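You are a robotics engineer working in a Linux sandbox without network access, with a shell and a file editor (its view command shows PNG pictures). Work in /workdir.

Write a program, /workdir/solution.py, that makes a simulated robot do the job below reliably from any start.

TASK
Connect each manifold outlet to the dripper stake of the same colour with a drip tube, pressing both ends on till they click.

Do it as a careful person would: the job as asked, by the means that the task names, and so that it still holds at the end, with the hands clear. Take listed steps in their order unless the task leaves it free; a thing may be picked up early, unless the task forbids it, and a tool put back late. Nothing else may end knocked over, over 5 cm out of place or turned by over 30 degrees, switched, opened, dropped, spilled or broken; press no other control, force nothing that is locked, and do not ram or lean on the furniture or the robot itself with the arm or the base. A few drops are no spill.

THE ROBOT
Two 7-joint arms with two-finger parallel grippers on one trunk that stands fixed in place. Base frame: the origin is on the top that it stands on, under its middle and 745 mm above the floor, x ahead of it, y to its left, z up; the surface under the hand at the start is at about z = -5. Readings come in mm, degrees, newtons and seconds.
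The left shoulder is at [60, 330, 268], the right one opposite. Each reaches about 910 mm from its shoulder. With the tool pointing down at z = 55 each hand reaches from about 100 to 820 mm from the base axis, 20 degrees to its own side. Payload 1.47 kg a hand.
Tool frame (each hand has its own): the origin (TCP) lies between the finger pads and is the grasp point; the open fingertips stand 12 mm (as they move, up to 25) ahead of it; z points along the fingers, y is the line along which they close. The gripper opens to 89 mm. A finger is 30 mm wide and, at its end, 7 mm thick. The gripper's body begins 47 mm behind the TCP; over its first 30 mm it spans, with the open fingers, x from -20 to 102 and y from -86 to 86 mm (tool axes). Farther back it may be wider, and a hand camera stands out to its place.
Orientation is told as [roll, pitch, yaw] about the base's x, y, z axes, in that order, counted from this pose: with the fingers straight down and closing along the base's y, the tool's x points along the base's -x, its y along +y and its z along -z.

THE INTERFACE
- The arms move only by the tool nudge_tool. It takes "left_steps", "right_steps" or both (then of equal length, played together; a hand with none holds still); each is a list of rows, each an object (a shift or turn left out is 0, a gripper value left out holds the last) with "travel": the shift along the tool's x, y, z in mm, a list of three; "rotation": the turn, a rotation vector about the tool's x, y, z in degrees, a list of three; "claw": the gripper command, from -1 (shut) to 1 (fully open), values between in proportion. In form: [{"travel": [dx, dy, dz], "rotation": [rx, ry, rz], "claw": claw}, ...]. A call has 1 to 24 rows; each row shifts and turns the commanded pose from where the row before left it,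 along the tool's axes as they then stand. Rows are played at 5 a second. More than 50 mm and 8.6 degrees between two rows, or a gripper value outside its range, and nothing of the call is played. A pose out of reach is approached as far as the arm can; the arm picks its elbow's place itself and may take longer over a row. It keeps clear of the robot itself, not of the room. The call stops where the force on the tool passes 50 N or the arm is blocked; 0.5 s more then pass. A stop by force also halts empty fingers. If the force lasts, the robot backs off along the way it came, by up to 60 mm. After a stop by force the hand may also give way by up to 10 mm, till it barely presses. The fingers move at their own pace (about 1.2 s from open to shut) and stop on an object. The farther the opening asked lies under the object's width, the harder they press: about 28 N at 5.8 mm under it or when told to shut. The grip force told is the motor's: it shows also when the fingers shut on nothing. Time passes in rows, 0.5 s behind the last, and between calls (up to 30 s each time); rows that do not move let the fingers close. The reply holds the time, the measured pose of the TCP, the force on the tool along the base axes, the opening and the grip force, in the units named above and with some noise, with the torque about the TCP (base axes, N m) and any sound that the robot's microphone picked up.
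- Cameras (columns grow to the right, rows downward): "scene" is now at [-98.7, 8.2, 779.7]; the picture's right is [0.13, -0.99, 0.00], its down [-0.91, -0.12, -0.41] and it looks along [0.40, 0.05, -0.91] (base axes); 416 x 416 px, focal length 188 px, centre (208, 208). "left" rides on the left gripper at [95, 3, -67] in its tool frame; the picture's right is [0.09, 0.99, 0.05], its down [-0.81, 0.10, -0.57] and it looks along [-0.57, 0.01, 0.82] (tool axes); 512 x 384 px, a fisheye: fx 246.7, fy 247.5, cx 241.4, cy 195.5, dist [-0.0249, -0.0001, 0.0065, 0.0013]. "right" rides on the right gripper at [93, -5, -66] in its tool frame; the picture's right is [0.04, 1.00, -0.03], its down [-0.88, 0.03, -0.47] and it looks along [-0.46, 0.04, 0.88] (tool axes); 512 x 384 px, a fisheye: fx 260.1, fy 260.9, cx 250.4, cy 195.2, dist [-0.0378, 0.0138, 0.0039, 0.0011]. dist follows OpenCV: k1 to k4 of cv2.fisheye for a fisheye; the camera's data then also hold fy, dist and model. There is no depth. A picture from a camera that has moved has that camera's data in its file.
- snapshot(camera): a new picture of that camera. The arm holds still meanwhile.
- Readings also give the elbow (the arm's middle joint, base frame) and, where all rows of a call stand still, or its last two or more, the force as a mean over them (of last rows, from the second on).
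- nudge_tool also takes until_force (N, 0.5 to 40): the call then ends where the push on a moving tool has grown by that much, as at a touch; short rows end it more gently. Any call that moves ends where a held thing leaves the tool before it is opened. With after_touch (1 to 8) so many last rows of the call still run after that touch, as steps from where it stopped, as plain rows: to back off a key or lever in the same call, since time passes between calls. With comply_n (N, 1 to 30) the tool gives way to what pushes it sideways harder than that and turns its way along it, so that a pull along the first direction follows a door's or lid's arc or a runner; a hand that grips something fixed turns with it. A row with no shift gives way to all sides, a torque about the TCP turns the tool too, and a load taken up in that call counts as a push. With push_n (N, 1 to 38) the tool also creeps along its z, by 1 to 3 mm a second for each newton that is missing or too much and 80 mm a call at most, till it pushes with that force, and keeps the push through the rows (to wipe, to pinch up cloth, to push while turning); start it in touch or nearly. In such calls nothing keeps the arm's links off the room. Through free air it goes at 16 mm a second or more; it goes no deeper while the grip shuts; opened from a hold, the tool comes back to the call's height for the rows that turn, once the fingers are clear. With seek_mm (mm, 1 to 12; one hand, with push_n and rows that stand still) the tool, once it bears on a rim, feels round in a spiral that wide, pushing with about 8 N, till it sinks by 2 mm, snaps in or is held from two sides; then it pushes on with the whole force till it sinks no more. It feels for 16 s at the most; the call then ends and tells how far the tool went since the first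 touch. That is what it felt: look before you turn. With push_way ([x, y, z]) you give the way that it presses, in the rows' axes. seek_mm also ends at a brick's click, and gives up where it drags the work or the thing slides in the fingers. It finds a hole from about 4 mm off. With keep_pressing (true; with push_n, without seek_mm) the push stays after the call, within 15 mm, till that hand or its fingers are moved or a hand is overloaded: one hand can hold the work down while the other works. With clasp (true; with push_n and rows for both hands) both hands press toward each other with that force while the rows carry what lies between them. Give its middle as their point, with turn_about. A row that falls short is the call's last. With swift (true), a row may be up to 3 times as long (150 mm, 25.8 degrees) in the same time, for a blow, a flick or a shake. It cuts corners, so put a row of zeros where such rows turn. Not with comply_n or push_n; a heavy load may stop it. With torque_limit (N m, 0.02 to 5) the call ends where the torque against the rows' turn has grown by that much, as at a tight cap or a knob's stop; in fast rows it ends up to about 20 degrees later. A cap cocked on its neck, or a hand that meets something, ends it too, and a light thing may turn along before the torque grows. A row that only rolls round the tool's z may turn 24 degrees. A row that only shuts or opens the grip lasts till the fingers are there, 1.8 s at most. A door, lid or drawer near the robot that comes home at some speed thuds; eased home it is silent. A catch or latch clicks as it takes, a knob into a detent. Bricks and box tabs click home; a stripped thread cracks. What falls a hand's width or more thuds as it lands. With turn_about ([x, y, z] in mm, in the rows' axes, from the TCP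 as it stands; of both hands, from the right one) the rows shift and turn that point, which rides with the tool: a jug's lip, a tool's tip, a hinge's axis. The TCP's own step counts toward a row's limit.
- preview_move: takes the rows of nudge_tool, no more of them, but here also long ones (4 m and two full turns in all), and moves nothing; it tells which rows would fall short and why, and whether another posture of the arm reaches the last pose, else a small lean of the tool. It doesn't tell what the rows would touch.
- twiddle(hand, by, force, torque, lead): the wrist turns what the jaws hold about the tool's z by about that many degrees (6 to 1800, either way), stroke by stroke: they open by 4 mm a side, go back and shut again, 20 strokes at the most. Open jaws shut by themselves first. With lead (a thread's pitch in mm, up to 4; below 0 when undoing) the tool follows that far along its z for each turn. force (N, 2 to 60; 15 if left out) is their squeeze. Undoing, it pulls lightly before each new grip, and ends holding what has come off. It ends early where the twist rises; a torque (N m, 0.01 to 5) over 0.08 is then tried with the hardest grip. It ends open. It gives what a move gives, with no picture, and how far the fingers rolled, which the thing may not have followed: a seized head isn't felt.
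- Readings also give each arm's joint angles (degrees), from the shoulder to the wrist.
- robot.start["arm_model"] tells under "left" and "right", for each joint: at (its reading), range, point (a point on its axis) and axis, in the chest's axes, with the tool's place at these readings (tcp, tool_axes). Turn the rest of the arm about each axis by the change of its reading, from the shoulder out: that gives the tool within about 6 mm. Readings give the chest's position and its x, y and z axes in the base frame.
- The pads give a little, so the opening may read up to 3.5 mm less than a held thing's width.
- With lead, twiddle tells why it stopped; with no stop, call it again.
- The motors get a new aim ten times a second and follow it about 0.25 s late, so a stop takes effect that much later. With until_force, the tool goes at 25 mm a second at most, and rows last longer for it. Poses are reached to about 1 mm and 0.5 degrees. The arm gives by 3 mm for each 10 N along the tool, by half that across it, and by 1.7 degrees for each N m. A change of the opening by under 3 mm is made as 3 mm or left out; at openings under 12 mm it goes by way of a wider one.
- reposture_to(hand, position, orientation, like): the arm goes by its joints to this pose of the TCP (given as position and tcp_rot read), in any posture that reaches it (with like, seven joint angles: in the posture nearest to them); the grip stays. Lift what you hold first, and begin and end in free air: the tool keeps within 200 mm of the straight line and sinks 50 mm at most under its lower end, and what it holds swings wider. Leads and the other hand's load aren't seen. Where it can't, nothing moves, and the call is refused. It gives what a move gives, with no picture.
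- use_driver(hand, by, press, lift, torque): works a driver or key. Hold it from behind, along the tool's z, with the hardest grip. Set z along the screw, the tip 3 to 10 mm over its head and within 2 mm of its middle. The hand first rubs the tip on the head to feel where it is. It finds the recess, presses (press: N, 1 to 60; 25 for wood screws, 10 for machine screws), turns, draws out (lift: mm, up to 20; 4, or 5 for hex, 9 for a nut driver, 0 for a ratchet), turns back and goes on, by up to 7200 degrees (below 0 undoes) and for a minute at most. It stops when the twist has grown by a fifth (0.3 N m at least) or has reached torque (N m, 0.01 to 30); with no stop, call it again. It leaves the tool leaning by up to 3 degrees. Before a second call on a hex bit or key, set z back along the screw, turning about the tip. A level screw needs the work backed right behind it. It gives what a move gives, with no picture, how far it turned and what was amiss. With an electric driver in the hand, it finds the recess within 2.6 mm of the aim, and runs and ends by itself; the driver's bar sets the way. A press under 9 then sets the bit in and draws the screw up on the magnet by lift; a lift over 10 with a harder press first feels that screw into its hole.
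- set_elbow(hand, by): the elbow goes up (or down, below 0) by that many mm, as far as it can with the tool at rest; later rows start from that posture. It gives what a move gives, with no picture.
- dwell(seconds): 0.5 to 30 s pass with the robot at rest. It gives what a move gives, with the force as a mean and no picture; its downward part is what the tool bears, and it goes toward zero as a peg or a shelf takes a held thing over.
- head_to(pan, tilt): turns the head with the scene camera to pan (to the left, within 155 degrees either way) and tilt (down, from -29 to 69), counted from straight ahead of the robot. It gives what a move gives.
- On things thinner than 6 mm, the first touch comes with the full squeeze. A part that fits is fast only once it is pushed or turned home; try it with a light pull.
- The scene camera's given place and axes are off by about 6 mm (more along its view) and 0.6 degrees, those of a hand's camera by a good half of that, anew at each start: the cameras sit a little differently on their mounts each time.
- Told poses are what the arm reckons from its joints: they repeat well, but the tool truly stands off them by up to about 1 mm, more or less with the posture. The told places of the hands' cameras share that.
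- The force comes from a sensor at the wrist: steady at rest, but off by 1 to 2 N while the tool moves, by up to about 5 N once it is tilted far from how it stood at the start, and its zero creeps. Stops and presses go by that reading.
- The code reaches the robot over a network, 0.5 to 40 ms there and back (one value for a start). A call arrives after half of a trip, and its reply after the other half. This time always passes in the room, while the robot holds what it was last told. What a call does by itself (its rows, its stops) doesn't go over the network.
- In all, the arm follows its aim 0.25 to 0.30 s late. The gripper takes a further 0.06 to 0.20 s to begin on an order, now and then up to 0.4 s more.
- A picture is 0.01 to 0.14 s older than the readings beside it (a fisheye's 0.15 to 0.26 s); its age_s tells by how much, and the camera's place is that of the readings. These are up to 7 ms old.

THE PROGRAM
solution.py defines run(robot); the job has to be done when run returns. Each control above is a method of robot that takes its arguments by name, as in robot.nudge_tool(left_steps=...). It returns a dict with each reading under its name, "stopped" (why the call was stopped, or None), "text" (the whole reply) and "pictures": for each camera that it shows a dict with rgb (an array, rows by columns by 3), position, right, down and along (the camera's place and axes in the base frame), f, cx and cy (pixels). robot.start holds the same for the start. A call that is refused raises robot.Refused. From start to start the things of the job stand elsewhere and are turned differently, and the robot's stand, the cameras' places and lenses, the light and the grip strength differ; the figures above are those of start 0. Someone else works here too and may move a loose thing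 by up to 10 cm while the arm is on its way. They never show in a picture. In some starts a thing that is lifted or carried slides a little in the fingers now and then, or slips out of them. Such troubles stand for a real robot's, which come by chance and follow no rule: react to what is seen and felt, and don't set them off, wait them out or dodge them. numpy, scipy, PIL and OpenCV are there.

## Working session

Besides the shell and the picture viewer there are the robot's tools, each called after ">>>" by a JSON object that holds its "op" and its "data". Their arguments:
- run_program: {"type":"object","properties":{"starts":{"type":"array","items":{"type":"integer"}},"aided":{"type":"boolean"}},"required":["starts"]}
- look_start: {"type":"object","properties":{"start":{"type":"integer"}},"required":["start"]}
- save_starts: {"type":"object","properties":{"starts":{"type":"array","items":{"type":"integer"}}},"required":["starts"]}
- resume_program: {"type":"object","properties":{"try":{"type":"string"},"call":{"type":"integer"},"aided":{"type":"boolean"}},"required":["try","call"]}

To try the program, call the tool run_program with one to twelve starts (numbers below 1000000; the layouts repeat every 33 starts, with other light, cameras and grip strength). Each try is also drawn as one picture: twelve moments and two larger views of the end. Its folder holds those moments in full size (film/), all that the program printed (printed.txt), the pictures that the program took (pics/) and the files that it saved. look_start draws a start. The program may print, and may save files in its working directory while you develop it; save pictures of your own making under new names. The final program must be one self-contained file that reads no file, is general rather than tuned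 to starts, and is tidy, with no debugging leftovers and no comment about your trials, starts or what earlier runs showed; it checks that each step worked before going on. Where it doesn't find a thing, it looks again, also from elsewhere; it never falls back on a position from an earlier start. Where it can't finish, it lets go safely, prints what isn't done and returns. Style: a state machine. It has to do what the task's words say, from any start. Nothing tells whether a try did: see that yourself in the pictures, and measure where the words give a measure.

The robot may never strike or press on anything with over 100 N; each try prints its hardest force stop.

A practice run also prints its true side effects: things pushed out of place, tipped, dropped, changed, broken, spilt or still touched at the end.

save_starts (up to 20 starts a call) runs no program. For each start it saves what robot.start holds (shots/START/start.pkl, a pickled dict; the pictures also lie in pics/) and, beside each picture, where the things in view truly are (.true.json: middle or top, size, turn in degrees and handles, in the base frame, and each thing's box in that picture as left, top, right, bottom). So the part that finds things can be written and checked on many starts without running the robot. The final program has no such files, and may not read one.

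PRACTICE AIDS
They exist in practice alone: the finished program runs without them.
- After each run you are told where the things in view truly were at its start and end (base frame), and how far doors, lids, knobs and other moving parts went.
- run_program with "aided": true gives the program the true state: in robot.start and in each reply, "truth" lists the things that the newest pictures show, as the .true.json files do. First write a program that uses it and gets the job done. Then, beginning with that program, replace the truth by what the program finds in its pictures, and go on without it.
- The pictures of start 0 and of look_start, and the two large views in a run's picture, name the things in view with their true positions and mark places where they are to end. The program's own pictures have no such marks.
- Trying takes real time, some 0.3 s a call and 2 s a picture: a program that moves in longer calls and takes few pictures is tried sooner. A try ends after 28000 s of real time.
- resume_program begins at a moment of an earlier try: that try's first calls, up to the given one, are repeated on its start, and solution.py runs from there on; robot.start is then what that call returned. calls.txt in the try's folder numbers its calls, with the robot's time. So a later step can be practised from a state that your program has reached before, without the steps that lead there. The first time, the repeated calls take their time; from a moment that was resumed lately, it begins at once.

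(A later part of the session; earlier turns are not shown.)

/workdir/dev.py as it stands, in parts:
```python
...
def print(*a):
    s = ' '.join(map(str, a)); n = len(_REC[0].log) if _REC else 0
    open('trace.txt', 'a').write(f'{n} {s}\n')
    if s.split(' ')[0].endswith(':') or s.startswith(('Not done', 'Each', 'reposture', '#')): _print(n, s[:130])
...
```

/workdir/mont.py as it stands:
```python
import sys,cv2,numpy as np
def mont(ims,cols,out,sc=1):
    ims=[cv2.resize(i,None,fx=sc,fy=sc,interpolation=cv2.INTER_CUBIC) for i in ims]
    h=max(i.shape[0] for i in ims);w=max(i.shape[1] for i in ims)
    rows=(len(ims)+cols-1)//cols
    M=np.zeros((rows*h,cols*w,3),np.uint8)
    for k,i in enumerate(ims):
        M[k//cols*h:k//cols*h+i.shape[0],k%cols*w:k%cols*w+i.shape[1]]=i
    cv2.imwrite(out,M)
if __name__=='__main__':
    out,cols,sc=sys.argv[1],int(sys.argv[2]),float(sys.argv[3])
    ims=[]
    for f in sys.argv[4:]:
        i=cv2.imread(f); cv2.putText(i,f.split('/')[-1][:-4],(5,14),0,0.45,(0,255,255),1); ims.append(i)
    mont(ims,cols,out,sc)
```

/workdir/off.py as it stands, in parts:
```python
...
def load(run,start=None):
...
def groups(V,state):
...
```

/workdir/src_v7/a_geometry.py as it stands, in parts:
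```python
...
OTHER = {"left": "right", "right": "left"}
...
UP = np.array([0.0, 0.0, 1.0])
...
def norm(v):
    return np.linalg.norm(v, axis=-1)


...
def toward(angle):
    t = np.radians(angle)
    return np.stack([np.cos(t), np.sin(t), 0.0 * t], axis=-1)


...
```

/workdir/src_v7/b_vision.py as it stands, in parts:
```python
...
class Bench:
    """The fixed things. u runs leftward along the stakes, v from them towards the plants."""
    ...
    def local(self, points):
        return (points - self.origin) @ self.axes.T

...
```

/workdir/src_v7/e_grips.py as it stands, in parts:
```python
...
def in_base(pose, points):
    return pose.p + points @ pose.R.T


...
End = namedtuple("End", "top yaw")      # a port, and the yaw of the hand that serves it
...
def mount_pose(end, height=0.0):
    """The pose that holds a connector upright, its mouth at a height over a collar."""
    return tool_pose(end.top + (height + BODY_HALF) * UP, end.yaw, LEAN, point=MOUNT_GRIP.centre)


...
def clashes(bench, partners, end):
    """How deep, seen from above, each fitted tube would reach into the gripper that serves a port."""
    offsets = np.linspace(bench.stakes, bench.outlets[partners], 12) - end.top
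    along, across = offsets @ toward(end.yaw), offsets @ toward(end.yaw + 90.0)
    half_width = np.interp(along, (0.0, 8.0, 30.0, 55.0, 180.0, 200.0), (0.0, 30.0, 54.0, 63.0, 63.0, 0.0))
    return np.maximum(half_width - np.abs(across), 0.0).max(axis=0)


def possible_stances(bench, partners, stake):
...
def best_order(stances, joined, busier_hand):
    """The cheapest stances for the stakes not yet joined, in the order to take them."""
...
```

```bash
cd /workdir && cat src/a_geometry.py; cat runs/040_start21/trace.txt | head -60; cat tail.py ed.py mkres.py
```

```text
"""Connects each manifold outlet to the dripper stake of its colour with a drip tube.

One hand lifts a tube so that its far connector hangs mouth down, and the other hand takes
that connector. The first hand lets go and takes the end that now hangs. Both connectors are
set on their barbs and pressed till they snap. Lengths are in mm, angles in degrees.
"""
from collections import Counter, namedtuple
from dataclasses import dataclass
from functools import cache
from itertools import combinations, product

import cv2
import numpy as np
from scipy import ndimage
from scipy.optimize import least_squares, linear_sum_assignment
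from scipy.spatial.transform import Rotation

HANDS = ("left", "right")
SIDE = {"left": 1, "right": -1}
OTHER = {"left": "right", "right": "left"}
SHOULDER = {hand: np.array([60.0, 330.0 * SIDE[hand], 268.0]) for hand in HANDS}
FEET = np.array([(60.0, 330.0, 60.0), (60.0, -330.0, 60.0), (0.0, 0.0, 52.0)])     # x, y, radius
UP = np.array([0.0, 0.0, 1.0])
FINGERTIP = 24.0                        # ahead of the TCP, with the jaws nearly shut


# ---------------------------------------------------------------- geometry

# yaw is the heading of the hand camera's side, counted on past 180 as the wrist is wound.
Pose = namedtuple("Pose", "p R yaw")


def norm(v):
    return np.linalg.norm(v, axis=-1)


def unit(v):
    v = np.asarray(v, float)
    return v / np.maximum(norm(v), 1e-9)[..., None]


def wrap(angle):
    return (angle + 180.0) % 360.0 - 180.0


def toward(angle):
    t = np.radians(angle)
    return np.stack([np.cos(t), np.sin(t), 0.0 * t], axis=-1)


def heading(v):
    return float(np.degrees(np.arctan2(v[1], v[0])))


def angle_between(a, b):
    return float(np.degrees(np.arccos(np.clip(unit(a) @ unit(b), -1.0, 1.0))))


def turn(vector):
    return Rotation.from_rotvec(vector, degrees=True).as_matrix()


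def turn_vector(R):
    return Rotation.from_matrix(R).as_rotvec(degrees=True)


def at_height(p, z):
    return np.array([p[0], p[1], z])


def tool_axes(yaw, lean=0.0, way=-UP):
    """Axes of a tool that points along `way`, then leans its wrist to the camera's side."""
    z = unit(way)
    x = unit(toward(yaw) - z * (z @ toward(yaw)))
    return np.column_stack([x, np.cross(z, x), z]) @ turn([0.0, -lean, 0.0])


def tool_pose(place, yaw, lean=0.0, way=-UP, point=(0.0, 0.0, 0.0)):
    """The pose that brings `point` of the tool to `place`."""
    R = tool_axes(yaw, lean, way)
    return Pose(np.asarray(place, float) - R @ point, R, yaw)


def shifted(pose, by):
    return pose._replace(p=pose.p + by)


def yaw_and_swing(R, near):
    """Splits an orientation into a yaw close to `near` and the tilt that remains."""
    axis = unit(np.cross(R[:, 2], -UP))
    upright = turn(axis * angle_between(R[:, 2], -UP)) @ R
    return near + wrap(heading(upright[:, 0]) - near), turn_vector(upright.T @ R)


def between(a, b, t):
    """The pose a share t of the way from a to b; the yaw goes the way that the wrist allows."""
    (yaw_a, swing_a), (yaw_b, swing_b) = yaw_and_swing(a.R, a.yaw), yaw_and_swing(b.R, b.yaw)
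    yaw = yaw_a + t * (yaw_b - yaw_a)
    R = tool_axes(yaw) @ turn(swing_a + t * (swing_b - swing_a))
    return Pose(a.p + t * (b.p - a.p), R, yaw)


def turn_needed(a, b):
    (yaw_a, swing_a), (yaw_b, swing_b) = yaw_and_swing(a.R, a.yaw), yaw_and_swing(b.R, b.yaw)
    return abs(yaw_b - yaw_a) + norm(swing_b - swing_a)


def row_between(a, b):
    return {"travel": (a.R.T @ (b.p - a.p)).tolist(), "rotation": turn_vector(a.R.T @ b.R).tolist()}


50 ports [4, 5] 0.26 0.036 [2 0 1 4 3] [ 350.6 -201.1   -6.9] -6
58   no 4 r -108 -245 ['l10other arm+', 'l9other arm+', 'l9other arm+']
61   no 4 r -108 -230 ['l10other arm+', 'l9other arm+', 'l9other arm+']
64   no 4 r -102 -245 ['l10other arm+', 'l9other arm+', 'l9other arm+']
69   no 4 r -102 -230 ['l10other arm+', 'l9other arm+', 'l9other arm+']
73 plan 3l+108+115/37+0 4r-88-245/20+0 2l+108+170/4+0 1l+108+170/-7+0 0l+108+150/-10+2
73 seen 10 40
78 pick left [420.7 155.2   1.3] 8.2 0.0 0.0 38.0 50.0 moved 2 -1 err[-3.3  0.2  0.3] dtilt 1
93 hang l S [59.7  4.5 73.9] [ 87.1  19.1 -45.2] 0.16 err[-35.4  60.2  80.7] dtilt 46
93   no take -96 False
93   no take -76 False
93   no take -116 False
93   no take -56 False
93   no take -136 False
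93   no take -156 False
93   no take -96 False
93   no take -76 False
93   no take -116 False
93   no take -56 False
93   no take -136 False
93   no take -156 False
93 take: the hanging connector is out of reach
96 back right 160 45
110 hang l S [-22.5  38.4  -7.4] [ 11.   27.1 -95.6] 0.37 err[-1.   0.   0.5] dtilt -1
114     refit 0.3 err[-0.4  1.8 -1. ] dtilt -1
120      held 16.0 n,y,m[ 1.8 -1.2  0.4] tilt 17/17
133 hang r MO [-15.9  -7.6  -5.6] [ -1.9 -36.8 -93. ] 0.38 err[-0.1  1.6  2.2] dtilt -1
137     refit 0.25 err[0.4 0.7 1.6] dtilt -0
145      held 16.0 n,y,m[-0.1 -0.2  1.3] tilt 23/21
148 bring: stopped in row 2 (left hand): the arm was blocked (arm near the other arm); the commanded pose is now the measured one
154   no bring 102 115 ['r4joint 1, +', 'r3joint 1, +', 'r3joint 1, +']
157   no bring 108 130 ['r4joint 1, +', 'r3joint 1, +', 'r3joint 1, +']
160   no bring 108 115 ['r4joint 1, +', 'r3joint 1, +', 'r3joint 1, +']
163   no bring 102 130 ['r4joint 1, +', 'r3joint 1, +', 'r3joint 1, +']
166   no bring 108 150 ['r3joint 1, +', 'r2joint 1, +', 'r2joint 1, +']
169   no bring 102 150 ['r3joint 1, +', 'r2joint 1, +', 'r2joint 1, +']
172   no bring 108 170 ['r3joint 1, ', 'r2joint 1, ', 'r3joint 1, ']
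175   no bring 102 170 ['r3joint 1, ', 'r2joint 1, ', 'r3joint 1, ']
175 bring: the ports are out of reach
188 lay_down: the left hand fell short of [604.  16.  63.]
191 back right 160 10
202 lay_down: the left hand fell short of [604.  16.  63.]
205 back right 160 10
210 reposture refused left
217 lay_down: the left hand fell short of [604.  16.  63.]
220 back right 160 10
231 lay_down: the left hand fell short of [604.  16.  63.]
234 back right 160 10
239 reposture refused left
246 lay_down: the left hand fell short of [604.  16.  63.]
249 back right 160 10
260 lay_down: the left hand fell short of [604.  16.  63.]
263 back right 160 10
274 lay_down: the left hand fell short of [604.  16.  63.]
277 back right 160 10
288 lay_down: the left hand fell short of [604.  16.  63.]
291 back right 160 10
302 lay_down: the left hand fell short of [604.  16.  63.]
305 back right 160 10
316 lay_down: the left hand fell short of [604.  16.  63.]
exec(open('/workdir/off.py').read())
import re
A,V=load(sys.argv[1],sys.argv[2] if sys.argv[2]!='-' else None)
for spec in sys.argv[3:]:
  a,_,b=spec.partition(':'); a=int(a); b=int(b or a)
  for i,(n,k,r,note) in list(enumerate(A.log))[a-1:b]:
    if n in('dwell','snapshot'): continue
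    s=f"{i+1} {note['state']} "+(n[:7]+' ' if n!='nudge_tool' else '')+' '.join(f'{a[0]}{len(b)}' if 'steps' in a else f'{a}={b}' for a,b in k.items() if not isinstance(b,list) or 'steps' in a)
    if 'left_position' in r:
        A.readings=r
        for h in HANDS:
            if h+'_steps' in k or k.get('hand')==h: s+=f" |{A.pose(h).p.round().astype(int)} y{A.pose(h).yaw:.0f} J{np.array(r[h+'_joint angles']).round().astype(int)} o{A.opening(h):.0f}"+(f' F{A.load(h)[0].round()}' if norm(A.load(h)[0])>2 else '')
        s+=' '+' '.join(f'{a}: {b}' for a,b in r.items() if b and not a.startswith(('left_','right_','left joints','right joints','stopped in','chest','head p','time','text','pictures','truth')))[:230]
    elif n=='preview_move': s+=' '+r['text'][:260]
    print(re.sub(' +',' ',s).replace('[ ','['))
def sub(p,a,b,count=1):
    p='/workdir/'+p; s=open(p).read(); assert a in s,(p,a); open(p,'w').write(s.replace(a,b,count))
def span(p,a,b,new):
    p='/workdir/'+p; s=open(p).read(); i=s.index(a); j=s.index(b,i) if b else len(s); open(p,'w').write(s[:i]+new+s[j:])
GEO,VIS,CON,ARM,GRP,JOB=('src/'+n+'.py' for n in 'a_geometry b_vision c_connectors d_arms e_grips f_job'.split())
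# mkres.py run start call state [joined...] -> eres.py that resumes the job there
import sys,pickle,glob,numpy as np
run,st,call,state,*joined=sys.argv[1:]
s,log=pickle.load(open(f'runs/{int(run):03d}_start{st}/log.pkl','rb')); n=log[int(call)-1][3]
open('eres.py','w').write(f'''

def run(robot):
    job = Job(robot); job.bench = Bench(np.array({n['tops'].tolist()})); job.partners = np.array([2, 0, 1, 4, 3])
    for h, m in { {h:m.tolist() for h,m in n['mounting'].items()} }.items(): job.arms.mounting[h][:] = m
    job.stances = [possible_stances(job.bench, job.partners, stake) for stake in range(PAIRS)]
    job.joined = set({list(map(int,joined))}); job.survey = job.{state}
    job.run()
''')
```

```bash
cd /workdir && grep -n "class Bench" -B22 -A52 src/b_vision.py; cat dev.py
```

```text
211-        places, size = unpack(x)
212-        sightings = []
213-        for hand in HANDS:
214-            for view in views[hand]:
215-                shown = np.flatnonzero(view.shows(places))
216-                seen = [collar_edges(view, places[i], colours[hand][i], *size[i], reach) for i in shown]
217-                if seen:
218-                    port = np.repeat(shown, [len(edges.axial) for edges in seen])
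219-                    sightings.append((view, port, Outline(*map(np.concatenate, zip(*seen)))))
220-        fit = least_squares(errors, x, args=(sightings,), loss="soft_l1", f_scale=reach / 5, max_nfev=12)
221-        x = fit.x
222-    return unpack(x)[0], float(np.median(np.abs(fit.fun[len(x):])))
223-
224-
225-def pair_by_colour(colours):
226-    """For each stake the outlet of its colour, and the worst mismatch among the pairs."""
227-    shades = [chroma(np.array(seen)) for seen in colours.values()]
228-    cost = np.mean([norm(shade[PAIRS:, None] - shade[None, :PAIRS]) for shade in shades], axis=0)
229-    stakes, outlets = linear_sum_assignment(cost)
230-    return outlets, cost[stakes, outlets].max()
231-
232-
233:class Bench:
234-    """The fixed things. u runs leftward along the stakes, v from them towards the plants."""
235-
236-    # Middle and half size in u and v, and height: planter, flowers, stakes, the manifold's
237-    # board and pipe, the room that fitted tubes take, the plants in the corners, the fence.
238-    BOXES = np.array([(0, 42, 212, 70, 62), (0, 65, 185, 38, 125), (0, 0, 162, 13, 135),
239-                      (0, -117, 170, 30, 14), (0, -117, 148, 20, 50), (0, -60, 115, 70, 130),
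240-                      (527, 301, 90, 90, 295), (-531, 301, 90, 90, 235), (0, 440, 700, 50, 300)])
241-
242-    def __init__(self, tops):
243-        self.outlets, self.stakes = tops[:PAIRS], tops[PAIRS:]
244-        self.z = self.outlets[:, 2].mean() - OUTLET_HEIGHT
245-        self.origin = at_height(self.stakes.mean(axis=0), self.z)
246-        self.yaw = heading(self.stakes[0] - self.stakes[-1]) - 90.0
247-        self.u, self.v = toward(self.yaw + 90.0), toward(self.yaw)
248-        self.axes = np.array([self.u, self.v, UP])
249-        self.ahead = np.clip(-self.origin[1], -100.0, 100.0)        # a u that both arms reach well
250-
251-    def point(self, u, v, height):
252-        return self.origin + np.array([u, v, height]) @ self.axes
253-
254-    def local(self, points):
255-        return (points - self.origin) @ self.axes.T
256-
257-    def clearance(self, points):
258-        """Distance of the points from the things on the bench and from the robot's feet."""
259-        q = self.local(points)[..., None, :]
260-        beside = np.abs(q[..., :2] - self.BOXES[:, :2]) - self.BOXES[:, 2:4]
261-        out = np.concatenate([beside, q[..., 2:] - self.BOXES[:, 4:]], axis=-1)
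262-        boxes = norm(np.maximum(out, 0.0)) + np.minimum(out.max(axis=-1), 0.0)
263-        feet = norm(points[..., None, :2] - FEET[:, :2]) - FEET[:, 2]
264-        return np.minimum(boxes.min(axis=-1), feet.min(axis=-1))
265-
266-    def in_sight(self, view, points):
267-        """Whether points on the bench top are in the picture with nothing fixed before them."""
268-        slant = (view.p - points) / (view.p[2] - points[..., 2:])
269-        free = np.all(np.abs(self.local(points)[..., :2]) < (630, 390), axis=-1) & view.shows(points)
270-        for rise, margin in ((0.0, 0.0), (45.0, -6.0), (105.0, -6.0)):
271-            free &= self.clearance(points + rise * slant) > margin
272-        for top in np.vstack([self.outlets, self.stakes]):
273-            free &= norm(np.cross(unit(slant), top + 18.0 * UP - view.p)) > 22.0
274-        return free
275-
276-


# ---- development wrapper: records every call
import pickle as _pickle, time as _time
np.set_printoptions(precision=1, suppress=True, linewidth=200)
class _Recorder:
    def __init__(s, robot):
        s._r = robot; s.start = robot.start; s.Refused = robot.Refused; s.log = []; s.note = ''; s.truth = None
    def __getattr__(s, name):
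        f = getattr(s._r, name)
        def call(**k):
            r = f(**k)
            if name == 'snapshot': s.truth = r.get('truth')
            q = dict(r)
            if q.get('pictures'):
                q['pictures'] = {c: dict(p, rgb=cv2.imencode('.png', np.asarray(p['rgb'], np.uint8))[1]) for c, p in q['pictures'].items()} if name == 'snapshot' else None
            s.log.append((name, k, q, s.note)); return r
        return call
def note(job, name):
    job.arms.robot.note = dict(state=name, tops=job.bench and np.vstack([job.bench.outlets, job.bench.stakes]), mounting={h: m.copy() for h, m in job.arms.mounting.items()},
                               hanging=getattr(job, 'hanging', None), grips={h: tuple(g) for h, g in job.grips.items()}, ends=job.stance and {h: tuple(e) for h, e in job.stance.ends.items()})
TRACE = []
import re as _re
def why(t):
    if 'every row' in t: return 'ok'
    return ','.join(h[0] + r + w.replace('the arm would meet the ', '').replace('the arm is ', '')[:9] for h, r, w in _re.findall(r'(left|right) hand would fall short: [^(]*\(row (\d+): ([^;]*);', t)) + ('+' if 'another posture' in t else '')
def _nearest(job, p):
    T = [t for t in job.arms.robot.truth or [] if t['name'] == 'tube connector']
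    return min(T, key=lambda t: norm(np.array(t['centre']) - p)) if T else None
def check(job, c):
    t = _nearest(job, c.centre)
    return t and f"err{c.centre - 4 * c.mouth - t['centre']} dtilt {angle_between(c.mouth, -UP) - t.get('tilt', 0):.0f}"
def check_grip(job, hand):
    pose = job.arms.pose(hand); g = job.grips[hand]; c = in_base(pose, g.centre); m = pose.R @ g.mouth; t = _nearest(job, c)
    if not t: return ''
    d = (np.array(t['centre']) + 4 * m - c) @ pose.R
    return f"n,y,m{np.array([d @ np.cross([0, 1, 0], g.mouth), d[1], d @ g.mouth])} tilt {angle_between(m, -UP):.0f}/{t.get('tilt', 0)}"
_run = run
_print = print
_REC = []
def print(*a):
    s = ' '.join(map(str, a)); n = len(_REC[0].log) if _REC else 0
    open('trace.txt', 'a').write(f'{n} {s}\n')
    if s.split(' ')[0].endswith(':') or s.startswith(('Not done', 'Each', 'reposture', '#')): _print(n, s[:130])
def run(robot):
    rec = _Recorder(robot); t = _time.time(); _REC.append(rec)
    try: _run(rec)
    finally:
        _pickle.dump((robot.start, rec.log), open('log.pkl', 'wb')); _print('calls', len(rec.log), 'real', round(_time.time() - t), 'cpu', round(_time.process_time()))
```

```bash
cd /workdir && cat > t46.py <<'E'
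import glob,re,sys
for d in sorted(glob.glob('runs/0[34]*_start*')):
    try: L=open(d+'/trace.txt').read().splitlines()
    except: continue
    st=int(d.split('start')[1]); org=None; cur=None; out=[]; bad=False
    for l in L:
        if ' ports [' in l: org=l.split(']',2)[2].strip()
        m=re.match(r'\d+ plan (\S+)',l)
        if m: cur=m.group(1).split('/')[0]
        if re.match(r'\d+ (bring|seat|press|release): .*(blocked|fell short|out of reach)',l):
            out.append('!'+cur+':'+l.split()[1][:3]+('B' if 'blocked' in l else 'S' if 'short' in l else 'R')); bad=True
        if ' joined ' in l: out.append(cur)
    if bad or st%33 in (17,21,28): print(d[5:],st%33,org,' '.join(out))
E
python t46.py
```

```text
030_start43 10 [ 327.9 -262.3   -8.1] 0 3l+108-100 2l+108+130 !4r-108-190:briR 4r-102-190 1l+108+150 0l+108+130
034_start48 15 [325.7 -76.1  -0.3] 9 !3r-108-245:seaS 3r-108-245 2l+108+190 1l+108+190 4r-108-210 0l+88+170
034_start83 17 [ 354.9 -149.9    0.7] 4 !3l+108+115:briS !3l+108+115:briR 3r-108-230 4r-108-245 2l+108+170 1l+108+170
037_start83 17 None 0l+108+150
038_start116 17 [ 356.1 -150.3   -2. ] 3 !3l+108+115:briB !3l+108+115:briR 3l+102+115 !4r-108-245:briS 4r-108-245 2l+108+170 1l+108+190 0l+108+150
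040_start149 17 [ 355.5 -150.8   -0.6] 4 !3l+108+115:briB !3l+108+115:briR 3l+102+115 4r-108-245 2l+108+170 1l+108+170 0l+108+150
040_start21 21 [ 350.6 -201.1   -6.9] -6 !3l+108+115:briB !3l+108+115:briR
040_start28 28 [ 315.1 -111.9   -5.1] 3 3l+108+130 2l+108+190 1l+108+190 4r-102-230 0l+102+170
040_start54 21 [ 350.7 -200.8   -6.5] -6 !3l+108+115:briB 3l+108+115 4r-68-245 2l+108+170 1l+108+170 0l+108+150
040_start61 28 [ 313.8 -112.2   -4.5] 3 !3l+108+130:briS 3l+108+130 2l+108+190 1l+108+190 4r-102-230 0l+102+170
040_start87 21 [ 351.6 -201.2   -7.8] -6 !3l+108+115:seaB 3l+108+115 4r-68-245 2l+108+170 1l+108+170 0l+108+150
```

```bash
cd /workdir && cat > t47.py <<'E'
exec(open('/workdir/off.py').read())
for run,st in [(38,116),(40,149),(40,21),(40,54),(40,87),(40,61),(40,28),(34,83)]:
    A,V=load(str(run),str(st)); print('==',run,st); cnt=0
    for i,(n,k,r,note) in enumerate(A.log):
        if n=='nudge_tool' and note['state']=='bring':
            if len(k['left_steps'])>6:
                q=next(l[2] for l in A.log[i-1::-1] if 'left_position' in l[2])
                print(i+1,'from R',np.round(q['right_joint angles']).astype(int),np.round(q['right_elbow']).astype(int),'L el',np.round(q['left_elbow']).astype(int)); cnt+=1
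            if cnt>3: break
            print('    to R',np.round(r['right_position']).astype(int),np.round(r['right_joint angles']).astype(int),np.round(r['right_elbow']).astype(int),'L el',np.round(r['left_elbow']).astype(int),(r['stopped'] or '')[:60], 'OOR'*('out of reach' in r['text']))
print([ (j['range']) for j in A.robot.start['arm_model']['right']['joints']] if hasattr(A,'robot') and isinstance(A.robot.start['arm_model']['right'],dict) and 'joints' in A.robot.start['arm_model']['right'] else '')
E
python t47.py; cat off.py
```

```text
== 38 116
130 from R [  -2   39   44   54  -13  117 -147] [ 274 -302  473] L el [282 253 451]
    to R [ 239 -251  171] [  -1  -84   72  164   26   80 -100] [-229 -276  312] L el [137 234 539] stopped in row 22 (left hand): the arm was blocked (arm near 
252 from R [  -6   41   53   55  -17  117 -144] [ 279 -312  469] L el [296 223 415]
    to R [ 240 -251  139] [  0 -84  79 166  34  77 -99] [-230 -277  306] L el [139 221 533]  
    to R [ 239 -251  114] [ 12 -47  62 170   0  61 -64] [-141 -326  487] L el [155 210 523]  
395 from R [  -1   34   35   59   -3  111 -138] [ 259 -302  487] L el [290 200 406]
    to R [ 238 -252  139] [ 57 -45  16 175 -31  72 -51] [ -44 -465  512] L el [131 213 532]  
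    to R [ 237 -252  115] [ 56 -40  17 176 -33  66 -46] [ -36 -443  526] L el [165 208 518]  
578 from R [ 10  45  23  78  40  64 104] [ 295 -269  440] L el [231 259 501]
== 40 149
131 from R [  -1   37   41   55  -11  116 -149] [ 270 -300  477] L el [277 253 456]
    to R [ 240 -252  167] [  -1  -84   72  165   27   79 -100] [-229 -277  316] L el [137 233 539] stopped in row 22 (left hand): the arm was blocked (arm near 
248 from R [  -8   43   58   54  -21  119 -143] [ 283 -315  464] L el [269 240 460]
    to R [ 239 -253  140] [ 25 -43  44 169 -12  68 -57] [-111 -370  508] L el [140 222 534]  
    to R [ 240 -252  115] [ 23 -38  47 170 -13  62 -53] [ -95 -353  521] L el [159 213 523]  
417 from R [  9  45  24  80  41  62 102] [ 294 -272  443] L el [227 261 504]
    to R [ 363 -309  230] [-19 -31  -8 153  42  73  61] [ -42 -303  546] L el [ 94 272 558]  
    to R [ 364 -309  181] [-18 -25  -8 156  46  66  54] [ -16 -313  555] L el [136 237 540]  
    to R [ 363 -309  157] [-17 -22  -8 158  48  63  50] [   0 -319  559] L el [149 226 532]  
567 from R [  -1   37   40   55  -10  117 -149] [ 270 -299  477] L el [251 200 456]
== 40 21
147 from R [ -14   32   46   68   -4  106 -132] [ 249 -340  498] L el [307 232 402]
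    to R [ 220 -280  135] [ 176  107  -95  166   44   97 -109] [-217 -256  186] L el [178 210 514]  
    to R [ 220 -280  134] [ 176  109  -95  166   45   98 -110] [-214 -256  178] L el [178 210 514] stopped in row 2 (left hand): the arm was blocked (arm near  OOR
== 40 54
144 from R [ -13   35   48   63  -10  112 -142] [ 259 -336  489] L el [308 224 394]
    to R [ 222 -281  133] [ 36 -39  29 170 -18  74 -44] [ -74 -397  525] L el [177 209 513]  
    to R [ 222 -281  133] [ 36 -39  29 170 -18  74 -44] [ -74 -397  525] L el [177 209 514] stopped in row 2 (left hand): the arm was blocked (arm near  
150 from R [ 25   6  26 109 -40  92 -50] [ 122 -276  554] L el [247 351 499]
    to R [ 222 -282  134] [ 37 -39  28 170 -19  75 -45] [ -73 -398  526] L el [216 231 501]  
    to R [ 221 -280  109] [ 35 -33  30 172 -20  69 -40] [ -55 -379  538] L el [225 223 492]  
297 from R [ -5  50  37  81  35  60 113] [ 313 -322  425] L el [291 237 431]
    to R [ 339 -357  244] [-35 -13   4 133  29  96  36] [  49 -318  565] L el [ 94 265 557]  
    to R [ 339 -357  178] [-34  -8   4 139  30  86  31] [  73 -334  565] L el [139 207 527]  
    to R [ 338 -357  150] [-34  -5   4 141  30  82  29] [  86 -343  564] L el [154 199 518]  
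444 from R [ -18   39   60   63  -16  113 -138] [ 269 -350  479] L el [310 221 388]
== 40 87
139 from R [ -16   37   55   63  -14  112 -139] [ 265 -345  483] L el [307 227 397]
    to R [ 222 -283  134] [ 37 -39  27 170 -19  75 -44] [ -71 -400  526] L el [181 210 512]  
    to R [ 221 -282  108] [ 36 -33  29 172 -20  69 -40] [ -53 -380  539] L el [193 202 501]  
195 from R [   7   26   12   67   10  107 -142] [ 233 -297  508] L el [344 272 334]
    to R [ 220 -280  134] [ 15 -53  55 171   2  72 -64] [-159 -345  469] L el [213 228 502]  
    to R [ 222 -281  108] [ 22 -39  46 172  -9  66 -50] [-101 -352  518] L el [222 220 492]  
349 from R [ -5  52  37  79  33  62 115] [ 318 -320  416] L el [292 236 430]
    to R [ 340 -359  241] [-37 -13   5 133  29  96  35] [  51 -317  565] L el [ 93 265 557]  
    to R [ 340 -358  176] [-36  -8   6 139  30  85  31] [  74 -334  565] L el [138 206 527]  
    to R [ 338 -359  150] [-36  -5   6 141  30  81  29] [  86 -343  564] L el [152 198 518]  
561 from R [ -22   27   52   77    0   99 -121] [ 227 -354  514] L el [293 187 386]
== 40 61
298 from R [ -16   25   50   78    1  100 -126] [ 221 -335  518] L el [230 212 482]
    to R [ 197 -213  136] [ 51 -40  37 169 -16  71 -50] [ -63 -430  520] L el [112 233 545]  
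    to R [ 196 -213  111] [ 49 -35  39 171 -16  66 -46] [ -53 -409  532] L el [107 218 540]  
304 from R [ 33   5  32 111 -43  87 -56] [ 102 -269  556] L el [ 88 320 564]
    to R [ 196 -213  136] [ 51 -40  36 169 -15  72 -50] [ -63 -430  520] L el [106 242 549]  
    to R [ 196 -212  112] [ 49 -35  39 170 -16  66 -45] [ -54 -408  532] L el [116 228 542]  
469 from R [   6   23   22   72    2  109 -155] [ 215 -294  520] L el [235 218 481]
    to R [186 -70 136] [ 76 -36  15 173 -54  44 -64] [  14 -456  534] L el [ 79 287 562]  
    to R [186 -71 111] [ 72 -31  18 174 -61  40 -54] [  10 -426  545] L el [ 84 270 559]  
660 from R [   1   22   28   75    5  106 -142] [ 212 -303  522] L el [198 218 507]
== 40 28
130 from R [  -8   27   43   72   -5  109 -148] [ 230 -317  512] L el [248 262 489]
    to R [ 196 -212  136] [ 45 -42  43 169 -11  70 -54] [ -85 -423  511] L el [118 236 544]  
    to R [ 196 -212  111] [ 43 -37  46 170 -12  65 -49] [ -75 -404  523] L el [113 217 538]  
272 from R [  -9   28   45   72   -6  109 -148] [ 232 -320  510] L el [235 212 478]
    to R [187 -70 136] [ 75 -36  16 173 -54  44 -64] [  12 -455  534] L el [ 79 287 562]  
    to R [186 -68 111] [ 71 -30  19 173 -61  40 -54] [  10 -421  547] L el [ 85 270 559]  
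449 from R [   6   23   23   72    2  109 -154] [ 216 -294  519] L el [231 215 482]
    to R [184 -18 137] [  27  -55   78  167   20   26 -112] [-172 -389  445] L el [ 79 363 563]  
    to R [183 -18 111] [  22  -50   83  168   14   21 -104] [-164 -367  460] L el [ 76 337 565]  
642 from R [ 6 37 26 93 54 54 89] [ 269 -284  475] L el [185 277 533]
== 34 83
127 from R [  -3   39   45   54  -13  117 -147] [ 273 -303  474] L el [277 256 457]
    to R [ 241 -250  141] [  0 -81  77 166  31  75 -97] [-227 -279  326] L el [149 229 533]  
    to R [ 242 -250  136] [  0 -80  79 167  32  74 -96] [-227 -279  328] L el [155 226 530]  OOR
243 from R [ 10  46  23  78  40  64 103] [ 296 -269  439] L el [227 259 504]
    to R [ 357 -231  232] [ -8 -39  -2 159  49  66  71] [ -82 -311  529] L el [123 239 544]  
    to R [ 357 -231  183] [ -7 -33  -2 163  54  59  63] [ -55 -319  543] L el [151 207 523]  
    to R [ 357 -233  159] [ -6 -29  -2 164  57  55  58] [ -36 -323  550] L el [160 196 514]  
421 from R [  1  53  36  77  35  63 110] [ 318 -295  412] L el [231 265 503]
    to R [ 362 -307  230] [-29 -31   1 153  46  77  58] [ -32 -278  546] L el [ 90 277 559]  
    to R [ 362 -307  181] [-28 -25   2 157  49  69  51] [  -9 -292  555] L el [143 246 541]  
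    to R [ 362 -306  158] [-27 -22   2 158  51  66  49] [   6 -300  559] L el [162 234 531]  
579 from R [  -6   36   45   59   -8  112 -136] [ 265 -314  483] L el [279 182 406]

import pickle,glob,sys,json
for f in sorted(glob.glob('/workdir/src/*.py')): exec(compile(open(f).read(),f,'exec'))
from mont import mont
np.set_printoptions(precision=1,suppress=True,linewidth=220)
class Fake:
    def __init__(s,st): s.start=st
def load(run,start=None):
    d=glob.glob(f'/workdir/runs/{int(run):03d}_'+('*' if start is None else f'start{start}'))[0]
    st,log=pickle.load(open(d+'/log.pkl','rb')); A=Arms(Fake(st)); V=[]
    for i,(n,k,r,note) in enumerate(log):
        if 'left_position' in r: A.readings=r
        if n=='snapshot' and k['camera']!='scene':
            h=k['camera']; pic=r['pictures'][h]
            if pic['rgb'].ndim<3: pic=dict(pic,rgb=cv2.imdecode(pic['rgb'],1))
            if note: A.mounting[h][:]=note['mounting'][h]
            v=View(pic,A.mounting[h],A.pose(h),A.opening(h)); v.hand=h; v.truth=r.get('truth'); v.call=i; v.note=note; v.readings=A.readings; V.append(v)
    A.dir=d; A.log=log
    return A,V
def bgr(v): return np.ascontiguousarray(v.rgb[...,::-1].clip(0,255)).astype(np.uint8)
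def crop(v,c,half=40,txt=None):
    p=v.project(c.centre).round().astype(int); k=160/(2*half)*1.5
    im=cv2.copyMakeBorder(bgr(v),100,100,100,100,0)[p[1]+100-half:p[1]+100+half,p[0]+100-half:p[0]+100+half]
    im=cv2.resize(im,None,fx=k,fy=k,interpolation=cv2.INTER_CUBIC)
    for q in cylinder_outline(v,c.centre,c.mouth,BODY_RADIUS,BODY_HALF).pixels:
        cv2.circle(im,tuple(np.round((q-p+half+.5)*k-.5).astype(int)),1,(0,0,255),-1)
    if txt: cv2.putText(im,txt,(2,12),0,0.42,(0,255,255),1)
    return im
def tnear(v,p):
    T=[t for t in v.truth or [] if t['name']=='tube connector']
    return min(T,key=lambda t:norm(np.array(t['centre'])-p)) if T else None
def groups(V,state):
    G=[];last=None
    for v in V:
        if v.note['state']==state:
            if v.note is not last: G.append([])
            G[-1].append(v)
        last=v.note
    return G
```

```bash
cd /workdir && cat > t48.py <<'E'
exec(open('/workdir/off.py').read())
import re,collections
R=collections.defaultdict(list)
for d in sorted(glob.glob('runs/0[34]*_start*')):
    try: L=open(d+'/trace.txt').read().splitlines()
    except: continue
    cur=None
    for l in L:
        m=re.match(r'\d+ plan (\S+)',l)
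        if m: cur=m.group(1).split('/')[0]
        if re.match(r'\d+ (bring|seat|press|release): .*(blocked|fell short|out of reach)',l): R[cur].append('B' if 'blocked' in l else 'S' if 'short' in l else 'R')
        if ' joined ' in l: R[cur].append('.')
A,V=load('40','54'); bench=Bench(A.log[-1][3]['tops']); P=np.array([2,0,1,4,3])
out=[]
for k,v in R.items():
    if not k: continue
    s,h,a,b=re.match(r'(\d)([lr])([+-]\d+)([+-]\d+)',k).groups(); s=int(s)
    ends=End(bench.stakes[s],bench.yaw+int(a)),End(bench.outlets[P[s]],bench.yaw+int(b))
    g=[in_base(mount_pose(e),np.outer(np.arange(-20.,-250.,-20.),UP)) for e in ends]
    out.append((round(norm(g[0][:,None]-g[1]).min()),k,''.join(v)))
for o in sorted(out): print(*o)
print(bench.local(bench.stakes),bench.local(bench.outlets))
E
python t48.py
```

```text
127 1l+108+245 ..
127 3r-108-245 S..
129 3l+108+115 SRBRBRBRB.B.
131 3l+102+115 ..
132 1l+108+230 ......
132 3r-108-230 .........
134 2r-108-115 .
134 3l+108+130 ...S.
136 1l+108+210 ...
136 2l+108+130 ..
136 3r-108-210 ...
137 1l+108+150 ..
137 2l+108+210 ..
137 3r-108-150 .
138 1l+102+210 .
138 1l+108+170 ...............
138 1l+108+190 ...............
138 3r-108-170 .
138 3r-108-190 .............
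139 1r-108+100 .
139 2l+108+190 .............
139 3l+108-100 ..
140 2l+108+170 ................
140 3l+108+150 ....
141 3l+102-100 .
142 2l+102+150 .
147 3l+108+190 .
148 2r-108-150 ........
154 4l+102+130 .
157 2r-108-190 ..
175 4r-108-150 .
181 4r-108-170 ..
183 4r-102-170 ...
186 4r-108-190 ..R........
187 4r-88-170 ..
188 4r-102-190 ....
189 4r-108-210 ..........
189 4r-108-245 ..S..
190 4r-108-230 .
192 4r-102-230 ..
194 0l+108+130 ..
197 4r-68-190 ...
199 4r-68-245 ..
209 0l+108+150 ......
215 0l+88+150 .
216 0l+108+170 ............
218 0l+102+170 ..
222 0l+108+190 ..........
222 0l+88+170 ........
224 0l+102+190 ...
228 0l+108+245 .
[[ 149.1    0.    95.2]
 [  74.6   -0.    95.3]
 [   0.    -0.    95.1]
 [ -74.6    0.    95. ]
 [-149.1    0.    95.1]] [[  99.5 -117.    54. ]
 [  49.9 -117.    54.2]
 [   0.3 -117.    54.1]
 [ -49.4 -117.    54. ]
 [ -99.3 -117.    53.8]]
```

```bash
cd /workdir && sed -i 's/out.append((round(norm(g\[0\]\[:,None\]-g\[1\]).min()),k/out.append((round(norm(g[0][-1]-g[1][-1])),round(norm(g[0][:,None]-g[1]).min()),k/' t48.py && python t48.py | head -14
cat > t49.py <<'E'
exec(open('/workdir/off.py').read())
seen={}
for d in sorted(glob.glob('runs/0[234]*_start*')):
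    st=int(d.split('start')[1])
    try: l=[l for l in open(d+'/trace.txt') if ' ports [' in l][-1]
    except: continue
    import re
    try:
        m=re.search(r'\[\s*([-\d.]+)\s+([-\d.]+)\s+([-\d.]+)\s*\] (-?\d+)\s*$',l); seen[st%33]=tuple(map(float,m.groups()))
    except: pass
loc=np.array([[99.5,-117,54],[49.9,-117,54],[0,-117,54],[-49.5,-117,54],[-99.3,-117,54]]+[[u,0,95.1] for u in (149.1,74.6,0,-74.6,-149.1)])
P=np.array([2,0,1,4,3])
for k,(x,y,z,yaw) in sorted(seen.items(),key=lambda t:t[1][1]):
    b=Bench(np.array([x,y,z])+loc@np.array([toward(yaw+90.),toward(yaw),UP]))
    S=[possible_stances(b,P,s) for s in range(5)]; plan=best_order(S,set(),'left')
    print(k,round(x),round(y),round(yaw),*(f'{s.stake}{s.stake_hand[0]}{s.ends[s.stake_hand].yaw - b.yaw:+.0f}{s.ends[OTHER[s.stake_hand]].yaw - b.yaw:+.0f}/{s.cost:.0f}+{s.clashes[[t.stake for t in plan[:i]]].sum():.0f}' for i, s in enumerate(plan)))
E
python t49.py
```

```text
147 129 3l+108+115 SRBRBRBRB.B.
154 134 2r-108-115 .
165 131 3l+102+115 ..
182 136 2l+108+130 ..
190 134 3l+108+130 ...S.
208 154 4l+102+130 .
227 137 1l+108+150 ..
227 137 3r-108-150 .
240 142 2l+102+150 .
244 140 3l+108+150 ....
255 148 2r-108-150 ........
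256 140 2l+108+170 ................
257 194 0l+108+130 ..
266 138 1l+108+170 ...............
10 327 -262 0 3l+108-100/52+0 4r-108-245/45+0 2l+108+130/20+0 1l+108+150/1+0 0l+108+130/12+41
21 352 -201 -6 3l+108+115/37+0 4r-108-245/4+0 2l+108+170/4+0 1l+108+170/-7+0 0l+108+150/-10+2
16 344 -158 -6 2l+108+170/4+0 3r-102-245/20+0 1l+108+190/-7+0 4r-108-230/-2+0 0l+108+170/-18+0
17 356 -151 4 2l+108+170/4+0 1l+108+170/-7+0 3r-108-245/22+0 4r-108-230/-2+0 0l+108+150/-10+2
26 354 -149 14 3r-108-245/35+0 4r-108-245/4+0 2l-252+150/12+0 1l+108+170/-7+0 0l+108+150/15+2
28 314 -112 3 2l+108+190/9+0 1l+108+190/-7+0 3r-102-245/20+0 4r-108-210/-4+0 0l+102+170/-4+0
19 372 -106 -1 2l+108+170/4+0 3r-108-230/9+0 1l+108+170/-7+0 4r-108-210/-10+0 0l+108+170/-18+0
18 329 -97 8 2l+108+170/4+0 1l+108+190/-7+0 3r-108-245/15+0 4r-108-210/-3+0 0l+88+170/1+0
3 332 -90 -2 3l+108+150/23+0 2l+108+190/4+0 4r-102-190/-9+0 1l+108+170/-7+0 0l+108+170/-16+0
7 364 -86 11 2l+108+170/4+0 1l+108+190/-7+0 3r-108-230/9+0 4r-108-210/-9+0 0l+88+150/6+2
9 360 -79 9 2l+108+170/4+0 1l+108+190/-7+0 3r-108-230/9+0 4r-108-210/-10+0 0l+102+170/-3+0
15 327 -76 8 2l+108+190/4+0 1l+108+190/-5+0 3r-108-230/9+0 4r-108-210/-10+0 0l+88+170/-2+0
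1 371 -70 13 2l+108+170/4+0 1l+108+190/-7+0 3r-108-230/9+0 4r-108-210/-10+0 0l+88+170/4+0
12 354 -44 2 2l+108+190/4+0 1l+108+170/-7+0 0l+108+190/-15+0 3r-108-210/1+0 4r-108-190/-18+0
5 368 -31 2 2l+108+170/4+0 3r-108-190/-2+0 1l+108+170/-7+0 0l+108+170/-18+0 4r-108-190/-18+0
31 360 -18 6 2l+108+190/4+0 1l+108+170/-7+0 0l+102+190/-7+0 3r-108-210/1+0 4r-108-190/-18+0
4 380 8 -4 2l+108+190/4+0 1l+108+190/-7+0 0l+108+170/-18+0 3r-108-190/-7+0 4r-108-190/-18+0
2 298 30 -8 3l+108+190/15+0 2l+108+190/4+0 1l+102+210/6+2 0l+108+170/-15+0 4r-68-190/15+0
8 314 45 -12 3l+108+170/22+0 2l+108+210/12+0 1l+108+210/16+2 0l+108+190/-18+0 4r-68-190/14+0
0 344 49 -3 2l+108+190/4+0 1l+108+210/1+2 0l+108+170/-18+0 3r-108-170/-7+0 4r-102-190/-14+0
14 363 55 -14 1l+108+230/9+0 2r-108-150/12+0 0l+108+190/-18+0 3r-108-190/-7+0 4r-88-170/-2+0
13 352 99 -8 1l+108+230/14+0 2r-108-150/12+0 0l+108+190/-14+0 3r-108-190/-7+0 4r-102-170/-14+0
24 361 100 -3 1l+108+230/9+0 2r-108-150/12+0 0l+108+190/-18+0 3r-108-190/-7+0 4r-108-190/-18+0
6 350 119 -5 1l+108+245/15+0 2r-108-150/12+0 0l+108+190/-11+0 3r-108-190/-7+0 4r-108-170/-18+0
11 351 215 -5 1r-108+100/43+0 2r-108-115/26+0 0l+108+245/4+0 3r-108-150/1+0 4r-108-150/-10+2
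```

```bash
cd /workdir && awk '$1>=660 && $1<=1130' runs/040_start64/trace.txt | grep -v "no take" | cut -c1-170 | head -70; grep -n "STRIP *=" src/*.py; python tail.py 40 64 725:760 | cut -c1-260 | head -30
```

```text
663 plan 4r-108-190/-18+0
663 seen 1 2
675 plan 4r-108-190/-18+0
675 seen 2 3
687 plan 4r-108-190/-18+0
687 seen 2 3
699 plan 4r-108-190/-18+0
699 seen 2 3
730 approach: the tube is not to be had where it was seen
741 back right 45 18
747 back left 160 10
755 plan 4r-108-190/-18+0
755 seen 1 1
767 plan 4r-108-190/-18+0
767 seen 2 4
779 plan 4r-108-190/-18+0
779 seen 2 4
791 plan 4r-108-190/-18+0
791 seen 2 4
803 plan 4r-108-190/-18+0
803 seen 2 4
824 find_tube: no loose tube is to be had
827 back right 160 10
829 back left 160 10
837 plan 4r-108-190/-18+0
837 seen 1 2
849 plan 4r-108-190/-18+0
849 seen 2 2
861 plan 4r-108-190/-18+0
861 seen 2 2
873 plan 4r-108-190/-18+0
873 seen 2 2
885 plan 4r-108-190/-18+0
885 seen 2 2
901 find_tube: no loose tube is to be had
904 back right 160 10
906 back left 160 10
914 plan 4r-108-190/-18+0
914 seen 1 2
926 plan 4r-108-190/-18+0
926 seen 2 3
938 plan 4r-108-190/-18+0
938 seen 2 3
950 plan 4r-108-190/-18+0
950 seen 2 3
962 plan 4r-108-190/-18+0
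962 seen 2 3
970 find_tube: no loose tube is to be had
973 back left 160 10
975 back right 160 10
983 plan 4r-108-190/-18+0
983 seen 1 1
995 plan 4r-108-190/-18+0
995 seen 2 4
1007 plan 4r-108-190/-18+0
1007 seen 2 4
1019 plan 4r-108-190/-18+0
1019 seen 2 4
1031 plan 4r-108-190/-18+0
1031 seen 2 4
1044 pick left [ 71.8 115.3  -5. ] 2.8 -86.0 0.0 20.0 -34.0 moved 18 4 err[ 2.1 48.4 -4. ] dtilt 0
1057 # laid left 2.8 0 45.0
1061 back right 160 10
1063 back left 160 1
1082 plan 4r-108-190/-18+0
1082 seen 0 0
1094 plan 4r-108-190/-18+0
1094 seen 2 21
1106 plan 4r-108-190/-18+0
1106 seen 2 21
src/b_vision.py:134:STRIP = 230.0                                   # from the stakes to the bare strip behind the planter
725 approach preview r3 right hand would fall short: row 1, 2, 3 (row 1: the arm would meet the other arm; short by 92.0 mm and 23.0 degrees; no clear posture reaches the last pose from here; it does with the tool turned by [2.0, 14.0, -3.0] degrees about the 
726 approach preview r3 right hand would fall short: row 1, 2, 3 (row 1: the arm would meet the other arm; short by 97.0 mm and 24.0 degrees; no clear posture reaches the last pose from here; it does with the tool turned by [3.0, 14.0, -3.0] degrees about the 
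727 approach preview r4 right hand would fall short: row 1, 2, 3 (row 1: the arm would meet the other arm; short by 21.0 mm and 7.0 degrees; another posture of the arm reaches the last pose)
728 approach preview r7 right hand would fall short: row 4, 5, 6, 7 (row 4: the arm would meet the other arm; short by 10.0 mm and 9.0 degrees; no clear posture reaches the last pose from here; it does with the tool turned by [5.0, -7.0, 12.0] degrees about th
729 approach preview r6 right hand would fall short: row 4, 5, 6 (row 4: the arm would meet the robot's body; short by 24.0 mm and 20.0 degrees; no clear posture reaches the last pose from here; it does with the tool turned by [3.0, 14.0, -3.0] degrees about t
730 approach preview r6 right hand would fall short: row 4, 5, 6 (row 4: the arm would meet the robot's body; short by 34.0 mm and 29.0 degrees; no clear posture reaches the last pose from here; it does with the tool turned by [3.0, 14.0, -3.0] degrees about t
732 recover r1 |[72 60 111] y85 J[-23 -26 106 125 26 69 -18] o60 
733 recover preview r2 right hand would fall short: row 2 (row 2: the arm would meet the other arm; short by 90.0 mm and 0.0 degrees; no clear posture reaches the last pose from here; it does with the tool turned by [23.0, 18.0, -7.0] degrees about the base ax
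734 recover preview r2 right hand would fall short: row 2 (row 2: the arm would meet the other arm; short by 92.0 mm and 6.0 degrees; no clear posture reaches the last pose from here; it does with the tool turned by [3.0, 29.0, -6.0] degrees about the base axe
735 recover preview r2 right hand would fall short: row 2 (row 2: the arm would meet the other arm; short by 93.0 mm and 12.0 degrees; no clear posture reaches the last pose from here; it does with the tool turned by [12.0, 10.0, -1.0] degrees about the base a
736 recover preview r2 right hand would fall short: row 2 (row 2: the arm would meet the other arm; short by 50.0 mm and 0.0 degrees; no clear posture reaches the last pose from here; it does with the tool turned by [23.0, 18.0, -7.0] degrees about the base ax
737 recover preview r2 right hand would fall short: row 2 (row 2: the arm would meet the other arm; short by 53.0 mm and 5.0 degrees; no clear posture reaches the last pose from here; it does with the tool turned by [23.0, 19.0, -4.0] degrees about the base ax
738 recover preview r2 right hand would fall short: row 2 (row 2: the arm would meet the other arm; short by 54.0 mm and 10.0 degrees; no clear posture reaches the last pose from here; it does with the tool turned by [12.0, 10.0, -1.0] degrees about the base a
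739 recover preview r2 right hand would fall short: row 2 (row 2: the arm would meet the other arm; short by 10.0 mm and 0.0 degrees; no clear posture reaches the last pose from here; it does with the tool turned by [3.0, 28.0, -9.0] degrees about the base axe
740 recover preview r2 right hand would fall short: row 2 (row 2: the arm would meet the other arm; short by 15.0 mm and 3.0 degrees; no clear posture reaches the last pose from here; it does with the tool turned by [12.0, 9.0, -2.0] degrees about the base axe
741 recover preview r2 right hand would fall short: row 2 (row 2: the arm would meet the other arm; short by 15.0 mm and 6.0 degrees; no clear posture reaches the last pose from here; it does with the tool turned by [12.0, 10.0, -1.0] degrees about the base ax
742 recover r3 |[73 74 154] y85 J[-22 -24 103 119 22 76 -16] o60 
743 recover r19 until_force=4.0 |[73 73 187] y85 J[-18 -21 98 116 19 80 -14] o60 right hand out of reach, approached as far as the arm can: row 8 (row 8: the arm would meet the other arm; short by 5.0 mm and 0.0 degrees)
744 recover r3 |[73 73 187] y85 J[-18 -21 98 116 19 80 -14] o60 right hand out of reach, approached as far as the arm can: row 1 (row 1: the arm would meet the other arm; short by 42.0 mm and 0.0 degrees)
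745 recover r3 |[73 73 187] y85 J[-18 -21 98 116 19 80 -14] o60 right hand out of reach, approached as far as the arm can: row 1 (row 1: the arm would meet the other arm; short by 45.0 mm and 6.0 degrees)
746 recover l1 |[390 332 312] y-0 J[-14 -39 10 139 8 70 -7] o32 
747 recover preview l2 every row is in reach
748 recover r3 |[73 73 187] y85 J[-18 -21 98 116 19 80 -14] o60 right hand out of reach, approached as far as the arm can: row 1 (row 1: the arm would meet the other arm; short by 42.0 mm and 0.0 degrees)
749 recover repostu hand=right |[391 -368 312] y0 J[-24 -38 12 138 10 70 -16] o60 
750 recover l1 |[390 332 312] y-0 J[-14 -39 10 139 8 70 -7] o32 
751 recover repostu hand=left |[390 332 312] y-0 J[-14 -39 10 139 8 70 -7] o32 
756 find_tube preview l1 every row is in reach
757 find_tube l3 |[264 311 312] y0 J[-10 -68 9 151 9 86 -6] o32 
760 find_tube preview r1 every row is in reach
```

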